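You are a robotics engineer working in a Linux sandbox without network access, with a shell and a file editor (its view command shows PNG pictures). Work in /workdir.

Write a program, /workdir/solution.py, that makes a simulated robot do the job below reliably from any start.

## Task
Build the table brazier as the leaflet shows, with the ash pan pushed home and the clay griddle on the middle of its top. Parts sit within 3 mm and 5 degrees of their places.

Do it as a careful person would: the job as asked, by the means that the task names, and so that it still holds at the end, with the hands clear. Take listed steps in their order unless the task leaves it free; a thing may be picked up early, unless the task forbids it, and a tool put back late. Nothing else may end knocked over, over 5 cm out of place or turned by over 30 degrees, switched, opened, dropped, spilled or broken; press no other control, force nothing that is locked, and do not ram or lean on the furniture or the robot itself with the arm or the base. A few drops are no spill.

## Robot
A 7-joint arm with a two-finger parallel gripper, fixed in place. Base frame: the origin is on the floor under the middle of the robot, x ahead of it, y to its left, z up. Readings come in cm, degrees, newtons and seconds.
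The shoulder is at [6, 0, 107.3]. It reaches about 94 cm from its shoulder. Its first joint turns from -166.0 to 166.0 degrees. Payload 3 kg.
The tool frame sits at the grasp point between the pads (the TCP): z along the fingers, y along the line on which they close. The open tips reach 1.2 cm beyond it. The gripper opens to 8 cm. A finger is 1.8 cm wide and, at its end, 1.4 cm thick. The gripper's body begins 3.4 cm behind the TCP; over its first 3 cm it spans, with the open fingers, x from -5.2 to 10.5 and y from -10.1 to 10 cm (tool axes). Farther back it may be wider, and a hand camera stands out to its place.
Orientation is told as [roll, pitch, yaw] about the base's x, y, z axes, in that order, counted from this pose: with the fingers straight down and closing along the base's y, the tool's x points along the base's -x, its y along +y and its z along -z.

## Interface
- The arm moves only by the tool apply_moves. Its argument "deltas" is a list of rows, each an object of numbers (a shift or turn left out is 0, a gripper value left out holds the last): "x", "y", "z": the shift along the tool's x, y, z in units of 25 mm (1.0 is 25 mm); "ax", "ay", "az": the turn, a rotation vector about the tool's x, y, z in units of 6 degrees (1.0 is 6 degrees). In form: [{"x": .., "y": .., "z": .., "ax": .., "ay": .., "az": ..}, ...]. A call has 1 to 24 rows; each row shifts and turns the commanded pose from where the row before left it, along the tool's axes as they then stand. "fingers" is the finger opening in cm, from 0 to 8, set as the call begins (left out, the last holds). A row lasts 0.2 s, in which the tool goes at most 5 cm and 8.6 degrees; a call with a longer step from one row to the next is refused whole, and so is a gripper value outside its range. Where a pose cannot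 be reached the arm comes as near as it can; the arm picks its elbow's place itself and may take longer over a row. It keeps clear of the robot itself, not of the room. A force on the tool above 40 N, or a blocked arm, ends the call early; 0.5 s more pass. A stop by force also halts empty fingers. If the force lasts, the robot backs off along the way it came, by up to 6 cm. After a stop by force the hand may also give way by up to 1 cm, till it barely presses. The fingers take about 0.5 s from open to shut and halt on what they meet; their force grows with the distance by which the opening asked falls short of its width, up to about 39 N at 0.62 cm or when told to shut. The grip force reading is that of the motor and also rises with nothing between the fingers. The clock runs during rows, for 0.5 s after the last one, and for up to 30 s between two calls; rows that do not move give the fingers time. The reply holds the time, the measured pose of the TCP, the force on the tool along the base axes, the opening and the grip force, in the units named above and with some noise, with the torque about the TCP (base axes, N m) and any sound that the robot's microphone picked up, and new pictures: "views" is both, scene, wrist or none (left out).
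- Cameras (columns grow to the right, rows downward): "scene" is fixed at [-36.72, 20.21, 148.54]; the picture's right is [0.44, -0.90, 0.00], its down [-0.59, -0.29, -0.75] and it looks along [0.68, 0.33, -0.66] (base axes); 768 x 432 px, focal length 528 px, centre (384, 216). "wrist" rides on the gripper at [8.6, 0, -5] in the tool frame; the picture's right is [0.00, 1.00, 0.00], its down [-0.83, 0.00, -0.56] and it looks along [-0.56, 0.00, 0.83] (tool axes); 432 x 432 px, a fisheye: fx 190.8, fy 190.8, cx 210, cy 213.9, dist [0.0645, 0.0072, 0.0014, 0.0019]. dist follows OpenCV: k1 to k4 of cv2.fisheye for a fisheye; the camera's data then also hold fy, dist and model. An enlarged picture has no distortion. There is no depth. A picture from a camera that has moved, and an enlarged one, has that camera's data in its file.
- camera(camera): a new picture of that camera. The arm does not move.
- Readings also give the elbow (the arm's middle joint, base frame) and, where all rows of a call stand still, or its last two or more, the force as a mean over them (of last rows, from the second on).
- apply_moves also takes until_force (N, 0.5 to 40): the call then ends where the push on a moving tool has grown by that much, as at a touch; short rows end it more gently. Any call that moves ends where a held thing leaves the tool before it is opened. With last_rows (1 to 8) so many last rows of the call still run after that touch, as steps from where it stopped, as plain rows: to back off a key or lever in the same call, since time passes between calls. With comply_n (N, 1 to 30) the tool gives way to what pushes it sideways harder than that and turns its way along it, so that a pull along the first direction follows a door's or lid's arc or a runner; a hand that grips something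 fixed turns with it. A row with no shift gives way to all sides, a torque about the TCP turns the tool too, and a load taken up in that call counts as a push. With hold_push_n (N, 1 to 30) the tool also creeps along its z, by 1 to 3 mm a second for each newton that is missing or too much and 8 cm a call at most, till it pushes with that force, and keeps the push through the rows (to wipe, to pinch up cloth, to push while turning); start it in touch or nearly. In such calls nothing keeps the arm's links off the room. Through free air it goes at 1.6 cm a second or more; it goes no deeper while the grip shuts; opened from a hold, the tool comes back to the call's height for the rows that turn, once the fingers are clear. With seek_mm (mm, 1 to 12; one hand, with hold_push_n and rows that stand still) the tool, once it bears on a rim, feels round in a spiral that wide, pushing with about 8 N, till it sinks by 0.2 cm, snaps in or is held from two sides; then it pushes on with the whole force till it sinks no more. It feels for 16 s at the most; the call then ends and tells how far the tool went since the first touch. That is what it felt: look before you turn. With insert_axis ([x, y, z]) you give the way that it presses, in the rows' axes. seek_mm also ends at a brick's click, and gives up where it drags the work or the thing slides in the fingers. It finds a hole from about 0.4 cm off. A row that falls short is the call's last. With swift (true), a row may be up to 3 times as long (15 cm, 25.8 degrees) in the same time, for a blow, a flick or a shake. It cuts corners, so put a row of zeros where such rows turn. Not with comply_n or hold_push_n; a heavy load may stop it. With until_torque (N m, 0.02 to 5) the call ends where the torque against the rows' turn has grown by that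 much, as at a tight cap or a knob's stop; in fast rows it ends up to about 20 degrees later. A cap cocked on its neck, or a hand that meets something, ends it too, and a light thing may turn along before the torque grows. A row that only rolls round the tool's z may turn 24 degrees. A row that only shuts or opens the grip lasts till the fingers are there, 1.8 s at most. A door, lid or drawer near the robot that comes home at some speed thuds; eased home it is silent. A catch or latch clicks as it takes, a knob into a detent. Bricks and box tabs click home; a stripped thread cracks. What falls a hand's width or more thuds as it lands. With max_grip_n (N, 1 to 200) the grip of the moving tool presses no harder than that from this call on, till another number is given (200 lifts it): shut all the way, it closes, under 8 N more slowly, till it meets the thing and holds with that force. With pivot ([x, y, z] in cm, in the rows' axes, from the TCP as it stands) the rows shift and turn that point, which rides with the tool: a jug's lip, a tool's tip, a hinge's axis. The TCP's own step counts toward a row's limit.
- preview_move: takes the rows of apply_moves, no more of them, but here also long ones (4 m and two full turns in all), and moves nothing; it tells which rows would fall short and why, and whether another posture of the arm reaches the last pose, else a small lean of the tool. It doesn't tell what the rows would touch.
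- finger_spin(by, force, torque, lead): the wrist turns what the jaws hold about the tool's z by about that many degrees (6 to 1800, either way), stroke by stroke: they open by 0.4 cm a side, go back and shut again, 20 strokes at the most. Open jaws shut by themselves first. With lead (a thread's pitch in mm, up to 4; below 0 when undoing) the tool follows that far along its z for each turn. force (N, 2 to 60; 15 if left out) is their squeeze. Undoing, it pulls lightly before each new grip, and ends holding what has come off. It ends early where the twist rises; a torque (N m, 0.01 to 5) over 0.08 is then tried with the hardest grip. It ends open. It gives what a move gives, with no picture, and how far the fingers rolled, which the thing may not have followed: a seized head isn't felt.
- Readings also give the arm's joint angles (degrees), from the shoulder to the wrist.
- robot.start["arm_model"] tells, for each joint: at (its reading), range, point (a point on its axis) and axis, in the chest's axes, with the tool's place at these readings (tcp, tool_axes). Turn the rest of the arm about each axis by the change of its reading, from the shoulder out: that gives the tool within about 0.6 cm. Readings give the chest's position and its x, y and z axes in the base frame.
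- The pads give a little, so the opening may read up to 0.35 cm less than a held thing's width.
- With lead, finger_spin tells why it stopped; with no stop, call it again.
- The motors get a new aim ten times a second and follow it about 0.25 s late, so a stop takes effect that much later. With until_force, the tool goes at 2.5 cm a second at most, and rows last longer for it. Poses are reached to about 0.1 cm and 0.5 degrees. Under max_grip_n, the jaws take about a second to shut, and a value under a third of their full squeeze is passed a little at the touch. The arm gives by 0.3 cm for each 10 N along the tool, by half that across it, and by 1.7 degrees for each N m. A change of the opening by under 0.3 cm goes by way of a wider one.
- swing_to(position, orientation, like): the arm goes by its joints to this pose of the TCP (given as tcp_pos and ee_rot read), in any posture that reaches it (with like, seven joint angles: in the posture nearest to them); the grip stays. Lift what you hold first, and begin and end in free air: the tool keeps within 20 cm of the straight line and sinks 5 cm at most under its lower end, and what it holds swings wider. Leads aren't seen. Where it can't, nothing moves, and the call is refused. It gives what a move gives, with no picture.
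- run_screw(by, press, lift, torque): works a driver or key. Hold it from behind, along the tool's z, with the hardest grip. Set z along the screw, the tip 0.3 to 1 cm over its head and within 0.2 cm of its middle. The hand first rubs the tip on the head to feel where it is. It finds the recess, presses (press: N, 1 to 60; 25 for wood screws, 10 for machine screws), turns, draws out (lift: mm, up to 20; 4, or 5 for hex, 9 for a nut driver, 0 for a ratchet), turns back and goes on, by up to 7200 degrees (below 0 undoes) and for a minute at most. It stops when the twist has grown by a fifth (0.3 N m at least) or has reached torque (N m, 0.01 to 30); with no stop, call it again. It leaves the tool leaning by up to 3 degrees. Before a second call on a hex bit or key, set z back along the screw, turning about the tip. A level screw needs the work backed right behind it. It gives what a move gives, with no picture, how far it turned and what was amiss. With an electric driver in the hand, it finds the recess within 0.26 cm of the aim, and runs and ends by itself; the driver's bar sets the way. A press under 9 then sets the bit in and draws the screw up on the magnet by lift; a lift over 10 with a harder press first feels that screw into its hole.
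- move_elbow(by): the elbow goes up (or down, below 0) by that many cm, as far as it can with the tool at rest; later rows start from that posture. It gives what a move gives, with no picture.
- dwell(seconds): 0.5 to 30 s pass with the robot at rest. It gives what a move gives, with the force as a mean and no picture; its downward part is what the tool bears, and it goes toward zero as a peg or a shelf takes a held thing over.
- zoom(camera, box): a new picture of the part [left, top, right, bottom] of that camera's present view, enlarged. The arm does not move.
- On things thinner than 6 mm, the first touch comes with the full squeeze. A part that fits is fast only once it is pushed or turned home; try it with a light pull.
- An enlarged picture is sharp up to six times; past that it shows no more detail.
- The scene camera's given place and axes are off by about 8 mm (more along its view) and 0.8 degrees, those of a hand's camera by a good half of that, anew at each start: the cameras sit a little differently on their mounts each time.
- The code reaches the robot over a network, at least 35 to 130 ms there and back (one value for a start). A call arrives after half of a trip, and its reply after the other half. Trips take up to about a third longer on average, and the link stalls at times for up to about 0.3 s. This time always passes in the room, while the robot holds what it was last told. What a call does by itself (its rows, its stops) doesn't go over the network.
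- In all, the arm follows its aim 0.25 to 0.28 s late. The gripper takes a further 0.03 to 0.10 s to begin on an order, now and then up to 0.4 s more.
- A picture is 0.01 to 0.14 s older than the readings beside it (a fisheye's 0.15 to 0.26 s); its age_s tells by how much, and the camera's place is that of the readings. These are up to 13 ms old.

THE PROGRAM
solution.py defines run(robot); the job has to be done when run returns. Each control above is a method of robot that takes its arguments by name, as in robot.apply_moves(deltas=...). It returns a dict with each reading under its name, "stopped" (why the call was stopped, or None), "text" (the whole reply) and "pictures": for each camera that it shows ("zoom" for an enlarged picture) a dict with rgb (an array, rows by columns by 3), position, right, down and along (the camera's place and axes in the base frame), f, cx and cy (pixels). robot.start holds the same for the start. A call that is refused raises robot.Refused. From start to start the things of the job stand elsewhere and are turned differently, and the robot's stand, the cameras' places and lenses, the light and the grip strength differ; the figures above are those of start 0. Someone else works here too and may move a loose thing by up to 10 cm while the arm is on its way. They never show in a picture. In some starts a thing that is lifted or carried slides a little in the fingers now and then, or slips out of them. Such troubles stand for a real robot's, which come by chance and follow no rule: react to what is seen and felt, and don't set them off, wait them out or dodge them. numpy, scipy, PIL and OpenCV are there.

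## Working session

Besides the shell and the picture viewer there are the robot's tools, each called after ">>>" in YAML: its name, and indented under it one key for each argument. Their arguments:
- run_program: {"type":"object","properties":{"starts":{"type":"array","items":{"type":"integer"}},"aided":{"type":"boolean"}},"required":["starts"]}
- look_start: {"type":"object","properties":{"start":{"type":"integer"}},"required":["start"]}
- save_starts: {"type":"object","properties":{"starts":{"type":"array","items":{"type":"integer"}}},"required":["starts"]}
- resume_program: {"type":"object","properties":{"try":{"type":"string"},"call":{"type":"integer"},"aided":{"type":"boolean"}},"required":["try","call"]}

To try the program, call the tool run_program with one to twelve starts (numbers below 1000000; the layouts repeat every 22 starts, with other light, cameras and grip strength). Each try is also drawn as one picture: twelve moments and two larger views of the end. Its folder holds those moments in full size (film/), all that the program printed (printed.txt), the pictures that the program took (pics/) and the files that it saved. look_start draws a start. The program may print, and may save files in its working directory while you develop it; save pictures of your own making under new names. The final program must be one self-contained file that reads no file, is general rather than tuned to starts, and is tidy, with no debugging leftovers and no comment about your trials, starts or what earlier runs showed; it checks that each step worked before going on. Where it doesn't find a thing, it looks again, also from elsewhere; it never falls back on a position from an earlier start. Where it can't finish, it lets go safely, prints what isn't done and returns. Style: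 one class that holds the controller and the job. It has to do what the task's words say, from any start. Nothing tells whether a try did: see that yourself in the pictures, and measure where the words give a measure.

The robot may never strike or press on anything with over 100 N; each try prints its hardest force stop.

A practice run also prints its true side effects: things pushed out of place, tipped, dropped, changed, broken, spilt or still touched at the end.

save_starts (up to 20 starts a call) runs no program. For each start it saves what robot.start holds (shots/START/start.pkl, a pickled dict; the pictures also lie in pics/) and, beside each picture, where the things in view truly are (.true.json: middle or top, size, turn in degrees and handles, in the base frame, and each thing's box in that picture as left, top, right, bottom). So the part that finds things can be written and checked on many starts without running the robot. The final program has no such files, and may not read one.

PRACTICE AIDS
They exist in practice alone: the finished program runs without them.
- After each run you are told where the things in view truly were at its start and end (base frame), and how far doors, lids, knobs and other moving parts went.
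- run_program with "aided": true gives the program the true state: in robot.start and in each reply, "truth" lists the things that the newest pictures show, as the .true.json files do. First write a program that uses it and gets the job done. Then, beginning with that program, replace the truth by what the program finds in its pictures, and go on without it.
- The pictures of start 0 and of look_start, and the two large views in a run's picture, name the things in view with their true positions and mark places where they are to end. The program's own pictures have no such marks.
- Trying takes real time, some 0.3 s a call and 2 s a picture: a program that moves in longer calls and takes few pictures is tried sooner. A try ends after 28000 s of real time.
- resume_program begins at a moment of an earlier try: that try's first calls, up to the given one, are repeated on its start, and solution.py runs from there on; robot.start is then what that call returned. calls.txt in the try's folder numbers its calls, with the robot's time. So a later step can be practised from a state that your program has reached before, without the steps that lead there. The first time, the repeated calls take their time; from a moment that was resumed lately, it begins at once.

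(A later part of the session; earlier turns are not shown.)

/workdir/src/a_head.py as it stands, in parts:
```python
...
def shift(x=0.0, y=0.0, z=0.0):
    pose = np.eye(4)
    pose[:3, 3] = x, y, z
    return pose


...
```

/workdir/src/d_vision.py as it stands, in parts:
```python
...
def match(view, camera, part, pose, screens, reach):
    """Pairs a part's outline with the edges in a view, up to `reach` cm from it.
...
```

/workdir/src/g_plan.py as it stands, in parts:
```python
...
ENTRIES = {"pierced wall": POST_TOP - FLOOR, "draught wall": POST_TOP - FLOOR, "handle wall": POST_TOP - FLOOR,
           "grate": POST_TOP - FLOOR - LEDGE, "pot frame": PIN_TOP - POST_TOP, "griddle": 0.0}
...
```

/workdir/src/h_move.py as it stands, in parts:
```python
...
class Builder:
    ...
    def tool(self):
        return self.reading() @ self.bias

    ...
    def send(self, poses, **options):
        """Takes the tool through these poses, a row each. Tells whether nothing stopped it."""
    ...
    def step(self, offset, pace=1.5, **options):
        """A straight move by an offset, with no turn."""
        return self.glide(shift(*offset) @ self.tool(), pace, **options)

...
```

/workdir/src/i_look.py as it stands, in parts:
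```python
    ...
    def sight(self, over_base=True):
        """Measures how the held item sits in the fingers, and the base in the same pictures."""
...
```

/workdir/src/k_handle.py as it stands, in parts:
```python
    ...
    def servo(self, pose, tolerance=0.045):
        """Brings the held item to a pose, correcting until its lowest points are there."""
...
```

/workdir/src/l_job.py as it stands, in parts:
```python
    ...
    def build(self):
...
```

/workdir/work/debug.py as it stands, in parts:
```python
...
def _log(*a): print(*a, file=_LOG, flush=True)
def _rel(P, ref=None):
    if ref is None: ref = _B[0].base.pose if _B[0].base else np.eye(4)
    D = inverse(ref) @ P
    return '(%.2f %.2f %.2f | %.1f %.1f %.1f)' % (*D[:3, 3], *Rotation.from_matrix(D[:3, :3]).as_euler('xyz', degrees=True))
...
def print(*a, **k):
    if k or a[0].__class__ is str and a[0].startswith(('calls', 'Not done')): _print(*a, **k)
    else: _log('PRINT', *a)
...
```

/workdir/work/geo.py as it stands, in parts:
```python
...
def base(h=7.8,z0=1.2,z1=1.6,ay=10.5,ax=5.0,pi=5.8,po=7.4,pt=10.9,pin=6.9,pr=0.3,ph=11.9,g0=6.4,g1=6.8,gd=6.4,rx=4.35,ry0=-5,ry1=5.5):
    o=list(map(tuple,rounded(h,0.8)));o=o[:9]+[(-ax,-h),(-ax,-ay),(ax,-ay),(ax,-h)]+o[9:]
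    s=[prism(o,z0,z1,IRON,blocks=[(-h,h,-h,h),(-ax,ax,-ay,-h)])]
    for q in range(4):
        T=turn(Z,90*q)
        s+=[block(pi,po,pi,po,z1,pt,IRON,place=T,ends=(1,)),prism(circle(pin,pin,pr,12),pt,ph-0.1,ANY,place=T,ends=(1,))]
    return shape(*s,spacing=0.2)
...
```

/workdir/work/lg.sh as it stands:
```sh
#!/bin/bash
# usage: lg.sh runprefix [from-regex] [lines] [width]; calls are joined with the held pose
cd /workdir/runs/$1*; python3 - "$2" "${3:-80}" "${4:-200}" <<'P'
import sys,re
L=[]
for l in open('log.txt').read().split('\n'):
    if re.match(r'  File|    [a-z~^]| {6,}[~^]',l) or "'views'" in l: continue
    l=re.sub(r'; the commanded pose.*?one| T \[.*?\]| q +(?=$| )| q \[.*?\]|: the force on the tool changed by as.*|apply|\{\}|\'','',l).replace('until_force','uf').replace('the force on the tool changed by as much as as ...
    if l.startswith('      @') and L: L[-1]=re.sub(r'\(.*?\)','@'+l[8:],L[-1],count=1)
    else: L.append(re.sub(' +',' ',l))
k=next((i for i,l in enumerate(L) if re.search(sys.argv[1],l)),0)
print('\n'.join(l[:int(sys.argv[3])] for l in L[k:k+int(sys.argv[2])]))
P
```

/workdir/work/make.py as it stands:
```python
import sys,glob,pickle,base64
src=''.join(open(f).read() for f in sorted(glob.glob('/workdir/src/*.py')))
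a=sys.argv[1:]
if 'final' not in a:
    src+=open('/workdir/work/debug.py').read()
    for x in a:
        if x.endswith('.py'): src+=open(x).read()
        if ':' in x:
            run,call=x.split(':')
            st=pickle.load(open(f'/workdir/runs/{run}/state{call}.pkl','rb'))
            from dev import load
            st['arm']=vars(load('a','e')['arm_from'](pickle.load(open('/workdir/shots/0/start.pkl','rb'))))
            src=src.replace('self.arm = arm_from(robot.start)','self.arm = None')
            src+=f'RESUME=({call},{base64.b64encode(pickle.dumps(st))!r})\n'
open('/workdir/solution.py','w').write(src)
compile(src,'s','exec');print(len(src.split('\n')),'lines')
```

```bash
cd /workdir/work; ./lg.sh 038_start307 'INSTALL pierced' 62 215 | grep -v BASE; grep -h "SIGHT pierced\|REMEASURE pierced" ../runs/038_start307/log.txt | cut -c1-250 | sed 's/base (.*) item/item/' | tail -12
```

```text
INSTALL pierced wall call 20 cpu 38
ROUND call 20
 #21 t64.2 8 (16.90 -9.93 18.42 | -0.1 -5.1 49.2) F [0.0, 0.5, 0.4] w 7.98 0.1 
REMEASURE pierced wall False (17.50 -9.17 0.80 | -0.3 0.0 -1.6) change (0.00 -0.00 -0.00 | 0.0 0.0 0.0) err [ 0.1 -0.1 0. ] tilt 0/0 d002_re_pierced_wall
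 #24 t70.8 13 (20.69 -11.78 17.64 | -0.2 -20.1 139.4) F [-1.0, -0.3, -0.8] w 7.98 0.1 
REMEASURE pierced wall True (17.51 -9.10 0.80 | -0.2 -0.0 -1.6) change (0.01 0.07 0.00 | 0.0 0.0 -0.1) err [ 0.1 -0.1 0. ] tilt 0/0 d003_re_pierced_wall
TAKE pierced wall (0.00 -0.00 8.45 | 0.0 -0.0 180.0) open 1.3 scoop 0 short 0.0
 #27 t78.7 7 {fingers: 1.3} (17.37 -8.93 15.19 | 0.5 -0.1 178.5) F [-0.3, 0.3, 2.0] w 1.3 0.0 
REMEASURE pierced wall True (17.51 -9.09 0.80 | -0.2 -0.0 -1.6) change (-0.00 0.02 -0.00 | 0.1 0.0 -0.0) err [ 0.1 -0. 0. ] tilt 0/0 d004_re_pierced_wall
 #30 t82.1 3 {uf: 6} (17.54 -9.13 11.72 | 0.4 -0.1 178.5) F [0.8, 0.0, 0.9] w 1.3 0.0
 #31 t84.1 7 {uf: 5} (17.22 -8.99 9.23 | 0.4 -0.1 178.5) F [0.1, 0.1, 0.9] w 1.3 0.0 
 #32 t85.8 4 {fingers: 0.0} (17.21 -8.98 9.26 | 0.3 -0.1 178.5) F [-0.41, 0.21, 0.5] w 0.22 38.9
 #33 t87.9 7 {uf: 15} @(17.50 -9.01 3.75 | -0.4 0.0 -1.5) F [-0.5, -0.8, -2.4] w 0.22 38.6 
 #34 t91.4 14 (-0.19 6.63 20.85 | -0.3 0.1 179.8) F [-0.7, -0.4, -2.8] w 0.22 39.1 
SIGHT pierced wall base (0.03 0.04 0.00 | -0.0 -0.0 -0.3) item (0.19 6.60 12.50 | 0.3 -0.4 -0.1) from grip (0.29 -0.03 -0.06 | -0.1 0.2 0.2) [0.46/213, 0.46/212, 0.48/138] err [ 0.2 -0. 0.1] tilt 1/0 d005_sight_pier
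 #38 t95.9 4 {uf: 6} @(-0.03 6.67 11.17 | -0.1 -0.0 -0.1) F [-0.5, -0.5, -2.2] w 0.22 38.8
 #39 t96.7 1 {uf: 6} @(-0.03 6.67 11.20 | -0.1 -0.0 -0.1) F [0.0, -0.2, -1.7] w 0.22 39.0
 #40 t97.5 1 {uf: 6} @(-0.02 6.47 11.35 | -0.1 -0.0 -0.1) F [0.1, -0.2, -1.8] w 0.22 38.7
 #41 t98.3 1 {uf: 6} @(0.07 6.59 11.26 | -0.1 -0.0 -0.1) F [0.4, 0.3, -1.3] w 0.22 39.5
 #42 t100.2 14 {uf: 3} @(-0.04 6.52 11.01 | -0.1 -0.0 -0.2) F [1.6, 0.3, -1.3] w 0.22 38.7 STOP 6
 #43 t101.0 1 @(-0.07 6.53 11.81 | -0.1 -0.0 -0.1) F [0.0, 0.7, -2.4] w 0.22 39.1
SIGHT pierced wall base (-0.01 0.01 -0.00 | -0.0 -0.0 0.0) item (-0.04 6.54 11.76 | -0.1 0.2 -0.2) from grip (0.31 -0.04 -0.06 | -0.1 -0.0 0.2) [0.47/214, 0.47/214, 0.55/137] err [ 0.2 -0. 0.1] tilt 0/0 d006_sight_p
 #47 t105.3 2 {uf: 6} @(0.17 6.55 11.33 | -0.1 0.2 -0.2) F [-0.9, -0.2, -1.9] w 0.22 38.2
 #48 t106.1 1 {uf: 6} @(-0.03 6.55 11.39 | -0.1 0.2 -0.2) F [0.0, -0.3, -1.5] w 0.22 38.9
 #49 t106.9 1 {uf: 6} @(0.08 6.63 11.32 | -0.1 0.2 -0.2) F [0.2, 0.2, -2.4] w 0.22 38.7
 #50 t109.2 14 {uf: 3} @(-0.03 6.65 10.92 | -0.1 0.2 -0.2) F [0.5, -0.4, -2.6] w 0.22 38.7 STOP 9
 #51 t110.0 1 @(-0.04 6.58 11.66 | -0.1 0.2 -0.3) F [-0.7, -0.2, -2.5] w 0.22 39.3
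 #52 t110.8 1 {uf: 6} @(-0.07 6.76 11.36 | -0.1 0.2 0.3) F [0.1, -0.4, -2.4] w 0.22 38.4
 #53 t111.7 1 {uf: 6} @(0.02 6.68 11.29 | -0.1 0.2 0.2) F [-0.1, 0.2, -2.8] w 0.22 39.1
 #54 t113.9 14 {uf: 3} @(0.05 6.74 10.97 | -0.1 0.2 0.2) F [0.3, 0.3, -1.7] w 0.22 39.0 STOP 8
 #55 t114.7 1 @(0.02 6.88 11.68 | -0.1 0.2 0.3) F [0.5, -0.2, -1.8] w 0.22 39.2
SIGHT pierced wall base (0.02 0.00 -0.00 | -0.0 -0.0 0.0) item (-0.02 6.86 11.67 | -0.1 0.7 0.3) from grip (0.35 -0.04 -0.04 | -0.1 -0.5 0.1) [0.44/214, 0.45/214, 0.58/137] err [ 0.1 -0. 0.1] tilt 1/0 d007_sight_pie
 #59 t118.5 2 {uf: 6} @(0.06 6.52 11.33 | -0.1 0.0 0.3) F [-0.4, -0.6, -2.8] w 0.22 38.7
 #60 t120.9 14 {uf: 3} @(-0.03 6.37 10.99 | -0.1 0.0 0.3) F [-1.0, 0.1, -1.1] w 0.22 39.0 STOP 9
 #61 t121.7 1 @(-0.12 6.28 11.72 | -0.1 0.1 0.3) F [-0.4, -0.1, -2.6] w 0.22 39.5
 #62 t122.7 2 {uf: 6} @(0.16 6.65 11.40 | -0.1 0.0 0.3) F [0.2, 0.3, -2.2] w 0.22 38.2
 #63 t123.5 1 {uf: 6} @(0.11 6.56 11.34 | -0.1 0.0 0.3) F [0.0, -0.3, -0.8] w 0.22 38.8
 #64 t125.9 14 {uf: 3} @(-0.03 6.59 10.88 | -0.1 0.0 0.3) F [-0.3, 0.4, -2.6] w 0.22 39.4 STOP 9
 #65 t126.7 1 @(0.05 6.54 11.67 | -0.1 0.0 0.3) F [0.3, 0.2, -2.2] w 0.22 38.9
 #66 t127.7 2 {uf: 6} @(0.02 6.73 11.27 | -0.1 0.0 0.3) F [-0.2, -0.2, -1.9] w 0.22 39.6
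 #67 t130.0 14 {uf: 3} @(0.00 6.87 11.00 | -0.1 0.0 0.3) F [-0.3, 0.4, -2.3] w 0.22 39.3 STOP 8
 #68 t130.8 1 @(0.02 6.85 11.74 | -0.1 0.0 0.3) F [0.5, 0.3, -2.0] w 0.22 38.7
SIGHT pierced wall base (-0.03 -0.01 -0.00 | -0.0 -0.0 0.0) item (0.02 6.86 11.72 | -0.1 -0.3 0.3) from grip (0.31 -0.04 -0.05 | -0.1 -0.2 0.1) [0.48/213, 0.48/213, 0.52/138] err [ 0.2 -0. 0. ] tilt 0/0 d008_sight_p
 #72 t134.5 2 {uf: 6} @(0.05 6.60 11.33 | 0.2 0.2 -0.3) F [0.0, -0.8, -2.1] w 0.22 39.3
 #73 t135.3 1 {uf: 6} @(-0.00 6.37 11.35 | -0.1 -0.2 0.1) F [-0.9, -0.2, -2.9] w 0.22 39.4
 #74 t136.1 1 {uf: 6} @(0.01 6.35 11.32 | -0.1 -0.2 0.2) F [0.7, 0.1, -2.0] w 0.22 38.7
 #75 t137.0 1 {uf: 6} @(-0.07 6.41 11.25 | -0.1 -0.2 0.2) F [-0.8, -0.6, -2.0] w 0.22 39.7
 #76 t139.0 14 {uf: 3} @(-0.01 6.34 10.98 | -0.1 -0.2 0.2) F [0.3, 0.5, -2.1] w 0.22 38.9 STOP 7
 #77 t139.8 1 @(-0.12 6.40 11.81 | -0.2 -0.2 0.2) F [0.9, -0.4, -1.8] w 0.22 38.3
 #78 t140.8 2 {uf: 6} @(0.35 6.53 11.41 | -0.1 -0.2 0.2) F [0.8, -0.3, -1.6] w 0.22 38.9
 #79 t141.6 1 {uf: 6} @(0.35 6.54 11.29 | -0.1 -0.2 0.2) F [0.5, -0.8, -2.1] w 0.22 38.8
 #80 t142.4 1 {uf: 6} @(0.25 6.62 11.35 | -0.1 -0.2 0.2) F [-0.8, -0.1, -2.8] w 0.22 39.7
 #81 t145.4 14 {uf: 3} @(0.20 6.54 10.63 | -0.1 -0.1 0.2) F [-0.3, -1.0, -2.0] w 0.22 38.3 STOP 12
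 #82 t146.2 1 @(0.31 6.61 11.48 | -0.1 -0.2 0.2) F [-0.1, -0.2, -2.7] w 0.22 38.8
 #83 t147.2 2 {uf: 6} @(-0.39 6.60 11.30 | -0.1 -0.2 0.2) F [0.2, 0.4, -1.2] w 0.22 39.1
 #84 t150.3 14 {uf: 3} @(-0.34 6.64 10.81 | -0.2 -0.2 0.2) F [0.4, -0.8, -1.7] w 0.22 39.2 STOP 13
 #85 t151.2 1 @(-0.34 6.63 11.54 | -0.1 -0.2 0.2) F [-0.2, -0.4, -2.5] w 0.22 39.0
SIGHT pierced wall item (0.19 6.60 12.50 | 0.3 -0.4 -0.1) from grip (0.29 -0.03 -0.06 | -0.1 0.2 0.2) ['0.46/213', '0.46/212', '0.48/138'] err [ 0.2 -0.   0.1] tilt 1/0 d005_sight_pierced_wall
SIGHT pierced wall item (-0.04 6.54 11.76 | -0.1 0.2 -0.2) from grip (0.31 -0.04 -0.06 | -0.1 -0.0 0.2) ['0.47/214', '0.47/214', '0.55/137'] err [ 0.2 -0.   0.1] tilt 0/0 d006_sight_pierced_wall
SIGHT pierced wall item (-0.02 6.86 11.67 | -0.1 0.7 0.3) from grip (0.35 -0.04 -0.04 | -0.1 -0.5 0.1) ['0.44/214', '0.45/214', '0.58/137'] err [ 0.1 -0.   0.1] tilt 1/0 d007_sight_pierced_wall
SIGHT pierced wall item (0.02 6.86 11.72 | -0.1 -0.3 0.3) from grip (0.31 -0.04 -0.05 | -0.1 -0.2 0.1) ['0.48/213', '0.48/213', '0.52/138'] err [ 0.2 -0.   0. ] tilt 0/0 d008_sight_pierced_wall
SIGHT pierced wall item (-0.28 6.66 11.48 | -0.1 -0.8 0.1) from grip (0.30 -0.05 -0.03 | -0.0 0.3 0.2) ['0.51/220', '0.43/220', '0.54/139'] err [ 0.2 -0.  -0. ] tilt 1/0 d009_sight_pierced_wall
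SIGHT pierced wall item (0.09 6.80 11.79 | -0.1 0.7 0.2) from grip (0.36 -0.04 -0.01 | -0.0 -0.5 0.2) ['0.52/203', '0.44/203', '0.52/137'] err [ 0.2  0.  -0. ] tilt 1/0 d010_sight_pierced_wall
REMEASURE pierced wall True (17.41 -8.76 0.83 | -0.1 -0.0 -1.7) change (0.11 0.03 0.00 | -0.0 -0.0 -0.6) err [0.1 0.2 0. ] tilt 0/2 d018_re_pierced_wall
REMEASURE pierced wall True (17.36 -8.81 0.83 | -0.2 0.0 -1.4) change (-0.04 -0.05 0.01 | -0.1 0.0 0.3) err [0.1 0.1 0. ] tilt 0/2 d019_re_pierced_wall
SIGHT pierced wall item (0.05 6.56 11.95 | 0.1 0.1 0.1) from grip (0.01 -0.05 -0.01 | 0.1 0.1 0.1) ['0.57/208', '0.59/208', '0.60/136'] err [ 0.  -0.1 -0.1] tilt 0/0 d020_sight_pierced_wall
SIGHT pierced wall item (-0.02 6.78 11.78 | 0.1 -0.1 0.1) from grip (-0.02 -0.05 0.00 | 0.1 -0.0 0.2) ['0.56/208', '0.58/208', '0.60/137'] err [ 0.1 -0.1 -0. ] tilt 0/0 d021_sight_pierced_wall
REMEASURE pierced wall False (0.00 6.60 1.80 | 0.0 0.0 0.0) change (0.00 0.00 0.00 | 0.0 0.0 0.0) err [ 0.  -0.1 -0. ] tilt 0/0 d022_re_pierced_wall
REMEASURE pierced wall True (0.00 6.70 1.78 | 0.0 -0.0 0.0) change (0.00 0.10 -0.02 | 0.0 -0.0 0.0) err [ 0. -0. -0.] tilt 0/0 d023_re_pierced_wall
```

```bash
cd /workdir/work; cat > e26.py <<'E'
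import glob,re,numpy as np
for d in sorted(glob.glob('../runs/038*')):
    P=[];rows=[];last=None
    for l in open(d+'/log.txt'):
        m=re.match(r'   #\d+ t\S+ apply(\d+) (\{.*?\}) \((.*?) \|',l)
        if m and 'views' not in m[2]:
            P.append(np.array(m[3].split(),float))
            if m[2]=="{'until_force': 3}" and m[1]=='14' and len(P)>3: rows.append(np.r_[(P[-2]-P[-3])[:2],(P[-1]-P[-2])[:2]])
    r=np.array(rows); a=r[:,:2].ravel(); b=r[:,2:].ravel(); k=np.abs(a)<0.45
    s=(a[k]@b[k])/(a[k]@a[k]); print(d[-3:],len(r),'drift rms',np.sqrt((r[:,2:]**2).mean(0)).round(3),'slope %.2f'%s,'rest %.3f'%np.sqrt(np.mean((b[k]-s*a[k])**2)))
E
python3 e26.py
```

```text
300 8 drift rms [0.07  0.065] slope -0.10 rest 0.067
301 6 drift rms [0.041 0.043] slope -0.10 rest 0.041
302 7 drift rms [0.039 0.047] slope -0.10 rest 0.042
303 6 drift rms [0.031 0.045] slope -0.04 rest 0.039
304 8 drift rms [0.06  0.085] slope 0.02 rest 0.073
305 15 drift rms [0.051 0.045] slope -0.06 rest 0.047
306 8 drift rms [0.058 0.044] slope -0.10 rest 0.051
307 21 drift rms [0.073 0.072] slope 0.16 rest 0.071
308 6 drift rms [0.066 0.048] slope -0.11 rest 0.057
309 7 drift rms [0.097 0.048] slope -0.16 rest 0.074
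310 6 drift rms [0.048 0.031] slope -0.14 rest 0.039
311 6 drift rms [0.055 0.055] slope -0.20 rest 0.054
```

```bash
cd /workdir/work; cat > xsweep.py <<'E'
class _Stop(BaseException): pass
def EXPERIMENT(b):
    def enter(place):
        item = b.held
        b.sight()
        for off, opts in ((0.2, dict(hold_push_n=2)), (-0.2, dict(hold_push_n=2, until_force=3)), (0.2, dict(hold_push_n=1.5, comply_n=2)), (-0.2, dict(until_force=3)), (0.2, dict(until_force=2)), (0.2, dict(hold_push_n=1, until_force=2))):
            mouth = shift(z=ENTRIES[item.kind]) @ b.base.pose @ place
            b.servo(shift(z=0.4) @ mouth @ shift(y=off))
            b.step(-1.05 * Z, 0.08, until_force=3)
            _log('SWEEP', off, opts)
            start = b.tool()
            if 'hold_push_n' in opts: opts['insert_axis'] = [float(v) for v in -start[2, :3]]
            dz = 0 if 'hold_push_n' in opts else 0.012
            try:
                b.send([shift(*mouth[:3, 1] * -np.sign(off) * 0.04 * n - Z * dz * n) @ start for n in range(1, 11)], **opts)
                _log('      @', _rel(item.pose)); _log(b.reply['text'][-300:].replace('\n', ' '))
            except b.robot.Refused as e: _log('REFUSED', e)
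            b.step(-0.6 * Z, 0.1, until_force=4)
            b.step((mouth[2, 3] + 0.6 - item.pose[2, 3]) * Z, 0.4)
            b.sight()
        raise _Stop
    b.enter = enter
    try: b.build()
    except _Stop: pass
E
python3 make.py 038_start307:20 xsweep.py
```

```text
2113 lines
```

>>> resume_program:
  try: "038_start307"
  call: 20
  aided: true

```text
start 307: the program ran to its end; ended at 127 s after 73 calls; force stops 0; side effects: br vents is still touched; picture: runs/039_start307/film.png
truly, at the start (base frame, cm): pierced wall middle [46.0, 46.4, 79.3], turned -2.0 degrees; handle wall middle [47.3, 49.5, 79.3], turned 178.0 degrees; handle wall middle [40.7, 65.5, 75.5], turned -77.0 degrees; draught wall middle [45.9, 43.1, 79.3], turned -2.0 degrees; ash pan middle [64.5, 47.9, 75.7], turned -147.0 degrees; fire grate middle [56.0, 66.6, 75.5], turned 85.0 degrees; pot frame middle [6.6, 67.5, 75.0], turned 0.0 degrees; clay griddle middle [6.1, 45.3, 75.5], turned 44.0 degrees; wall rack middle [46.1, 49.2, 75.1], turned -2.0 degrees
truly, at the end (base frame, cm): pierced wall middle [28.4, 62.3, 90.0], turned 0.0 degrees; handle wall middle [47.3, 49.5, 79.3], turned 178.0 degrees; handle wall middle [40.7, 65.5, 75.5], turned -77.0 degrees; draught wall middle [45.9, 43.1, 79.3], turned -2.0 degrees; ash pan middle [64.5, 47.9, 75.7], turned -147.0 degrees; fire grate middle [56.0, 66.6, 75.5], turned 85.0 degrees; pot frame middle [6.6, 67.5, 75.0], turned 0.0 degrees; clay griddle middle [6.1, 45.3, 75.5], turned 44.0 degrees; brazier base middle [28.5, 54.1, 79.9], turned 0.0 degrees; brazier leaflet middle [31.5, 85.4, 87.3], turned 0.0 degrees; wall rack middle [46.1, 49.2, 75.1], turned -2.0 degrees
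calls 93 t 126.5 real 155 cpu 14
```

```bash
cd /workdir/work; ./lg.sh 039 'SIGHT' 90 330 | grep -v "BASE\|uf: 6" | sed 's/insert_axis: \[[^]]*\]//; s/from grip/fg/; s/\[0\.[0-9]*\/.*err/err/'
```

```text
SIGHT pierced wall base (-0.07 -0.03 0.00 | 0.0 -0.0 0.0) item (-0.12 6.62 12.10 | 0.1 0.2 0.0) fg (0.43 -0.03 -0.01 | -0.0 0.1 0.0) err [ 0.1 -0. 0. ] tilt 0/0 d003_sight_pierced_wall
 #39 t59.3 14 {uf: 3} @(0.03 6.81 10.96 | 0.1 0.2 0.0) F [-0.5, 0.6, -1.2] w 0.21 38.4 STOP 8
SWEEP 0.2 {hold_push_n: 2}
 #40 t61.9 10 {hold_push_n: 2, } @(0.04 6.48 10.55 | 0.5 0.2 0.1) F [-0.1, 1.7, -2.0] w 0.21 39.2 
, -0.05, -0.03] grip_width: 0.21 grasp_force: 39.2 joint angles: [64.0, 28.1, 6.3, 101.0, -3.6, 50.8, 71.9] elbow: [14.95, 20.5, 131.28] joints allow a turn about the tools z of: [50.0, -310.0] chest position: [0.0, 0.01, 107.3] chest axes: [[1.0, 0.0, 0.0], [0.0, 1.0, -0.0001], [0.0, 0.0001, 1.0]]
 #41 t63.7 6 {uf: 4} @(-0.02 6.45 9.87 | 0.3 0.2 0.1) F [0.6, 2.1, -1.8] w 0.21 39.1
 #42 t65.3 5 @(-0.01 6.32 11.47 | 0.1 0.2 0.0) F [0.7, 1.0, -1.0] w 0.21 38.8
SIGHT pierced wall base (0.04 -0.01 -0.01 | 0.0 0.0 -0.1) item (-0.01 6.35 11.42 | 0.1 0.3 0.1) fg (0.42 -0.04 0.01 | -0.1 0.2 0.0) err [ 0.1 -0.1 0. ] tilt 0/0 d004_sight_pierced_wall
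 #47 t71.1 14 {uf: 3} @(0.09 6.48 10.95 | 0.1 0.3 0.1) F [-0.3, -1.2, -2.2] w 0.21 38.8 STOP 10
SWEEP -0.2 {hold_push_n: 2, uf: 3}
 #48 t72.2 10 {hold_push_n: 2, uf: 3, } @(0.04 6.52 10.93 | 0.1 0.3 0.2) F [-0.9, 0.2, -0.8] w 0.21 38.8 STOP 3
s allow a turn about the tools z of: [50.0, -310.0] chest position: [0.0, -0.0, 107.3] chest axes: [[1.0, 0.0, 0.0], [0.0, 1.0, 0.0], [0.0, 0.0, 1.0]] STOP 3
 #49 t74.0 6 {uf: 4} @(-0.02 6.52 10.25 | 0.2 0.3 0.2) F [-0.2, 0.0, -1.2] w 0.21 39.4
 #50 t75.4 4 @(0.09 6.56 11.57 | 0.1 0.3 0.1) F [-0.5, -0.7, -1.8] w 0.21 39.2
SIGHT pierced wall base (-0.03 -0.02 -0.01 | 0.0 0.0 -0.0) item (0.08 6.51 11.55 | 0.2 0.2 0.1) fg (0.41 -0.04 0.04 | -0.1 0.1 0.0) err [ 0.1 -0.1 -0. ] tilt 0/0 d005_sight_pierced_wall
 #56 t81.6 14 {uf: 3} @(-0.03 6.76 10.91 | 0.2 0.2 0.1) F [0.3, 0.1, -2.1] w 0.21 39.4 STOP 8
SWEEP 0.2 {hold_push_n: 1.5, comply_n: 2}
 #57 t84.2 10 {hold_push_n: 1.5, comply_n: 2, } @(-0.04 6.46 10.61 | 0.6 0.2 0.2) F [0.1, 2.3, -1.8] w 0.21 39.3 
17, -0.04, 0.0] grip_width: 0.21 grasp_force: 39.3 joint angles: [63.8, 27.9, 6.6, 101.1, -3.6, 50.8, 71.9] elbow: [15.12, 20.3, 131.47] joints allow a turn about the tools z of: [50.0, -310.0] chest position: [0.0, 0.01, 107.3] chest axes: [[1.0, 0.0, 0.0], [0.0, 1.0, -0.0001], [0.0, 0.0001, 1.0]]
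 #58 t86.0 6 {uf: 4} @(-0.03 6.49 9.85 | 0.6 0.2 0.2) F [-0.5, 2.7, -2.0] w 0.21 38.5
 #59 t87.8 5 @(-0.06 6.35 11.51 | 0.2 0.2 0.1) F [-0.4, -0.7, -2.1] w 0.21 39.5
SIGHT pierced wall base (0.02 -0.00 -0.00 | 0.0 0.0 0.1) item (-0.04 6.38 11.54 | 0.2 0.3 0.0) fg (0.41 -0.04 0.05 | -0.1 0.2 0.1) err [ 0.1 -0.1 0. ] tilt 0/0 d006_sight_pierced_wall
 #65 t94.1 14 {uf: 3} @(-0.11 6.43 10.93 | -0.2 -0.0 0.0) F [0.5, 0.0, -2.7] w 0.21 39.2 STOP 8
SWEEP -0.2 {uf: 3}
 #66 t96.7 10 {uf: 3} @(-0.13 6.75 10.83 | -0.4 -0.1 0.1) F [-0.4, -2.2, -1.6] w 0.21 38.7 
ue: [-0.1, 0.01, 0.03] grip_width: 0.21 grasp_force: 38.7 joint angles: [64.4, 28.7, 6.5, 99.3, -4.5, 52.8, 72.8] elbow: [14.88, 20.46, 130.97] joints allow a turn about the tools z of: [50.0, -310.0] chest position: [0.0, -0.0, 107.3] chest axes: [[1.0, 0.0, 0.0], [0.0, 1.0, 0.0], [0.0, 0.0, 1.0]]
 #67 t98.5 6 {uf: 4} @(-0.07 6.73 10.23 | -0.4 -0.1 0.1) F [0.2, -0.8, -1.9] w 0.21 39.1
 #68 t99.9 4 @(0.03 6.80 11.55 | -0.1 -0.1 0.0) F [0.3, 0.4, -2.1] w 0.21 39.0
SIGHT pierced wall base (-0.03 0.04 0.00 | -0.0 -0.0 -0.1) item (0.02 6.71 11.49 | -0.2 -0.3 0.1) fg (0.40 -0.05 0.04 | -0.1 0.0 0.1) err [ 0.1 -0.1 -0. ] tilt 0/0 d007_sight_pierced_wall
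 #79 t110.3 14 {uf: 3} @(-0.08 6.75 10.91 | -0.3 -0.2 0.1) F [0.3, -0.4, -2.3] w 0.21 38.5 STOP 9
SWEEP 0.2 {uf: 2}
 #80 t113.1 10 {uf: 2} @(0.00 6.45 10.88 | -0.2 -0.3 0.1) F [0.5, 1.2, -0.2] w 0.21 39.0 STOP 10
 allow a turn about the tools z of: [50.0, -310.0] chest position: [0.0, -0.0, 107.3] chest axes: [[1.0, 0.0, 0.0], [0.0, 1.0, 0.0], [0.0, 0.0, 1.0]] STOP 10
 #81 t115.0 6 {uf: 4} @(-0.04 6.46 10.06 | -0.2 -0.2 0.2) F [-0.7, 0.0, -2.4] w 0.21 38.6
 #82 t116.3 4 @(-0.05 6.49 11.71 | -0.2 -0.3 0.1) F [0.0, -0.4, -2.5] w 0.21 39.1
SIGHT pierced wall base (0.01 -0.05 -0.00 | 0.0 0.0 0.0) item (-0.00 6.50 11.68 | -0.2 -0.3 0.0) fg (0.40 -0.05 0.04 | -0.1 0.0 0.2) err [ 0.1 -0.1 -0. ] tilt 0/0 d008_sight_pierced_wall
 #87 t122.1 14 {uf: 3} @(-0.07 6.71 10.92 | -0.3 -0.2 0.0) F [-0.3, 0.4, -2.0] w 0.21 38.6 STOP 9
SWEEP 0.2 {hold_push_n: 1, uf: 2}
 #88 t123.3 10 {hold_push_n: 1, uf: 2, } @(-0.01 6.69 10.90 | -0.3 -0.2 0.0) F [0.7, 0.4, -2.6] w 0.21 39.3 STOP 4
s allow a turn about the tools z of: [50.0, -310.0] chest position: [0.0, -0.0, 107.3] chest axes: [[1.0, 0.0, 0.0], [0.0, 1.0, 0.0], [0.0, 0.0, 1.0]] STOP 4
 #89 t124.7 6 {uf: 4} @(-0.07 6.78 10.89 | -0.3 -0.2 0.0) F [-0.2, -0.4, -1.7] w 0.21 39.1 STOP 4
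 #90 t125.7 2 @(-0.07 6.79 11.52 | -0.2 -0.3 0.0) F [0.6, 0.0, -1.4] w 0.21 38.8
SIGHT pierced wall base (0.00 0.01 -0.00 | 0.0 0.0 0.0) item (-0.04 6.77 11.48 | -0.2 -0.4 -0.1) fg (0.39 -0.06 0.04 | -0.1 -0.1 0.2) err [ 0.1 -0.1 -0. ] tilt 0/0 d009_sight_pierced_wall
```

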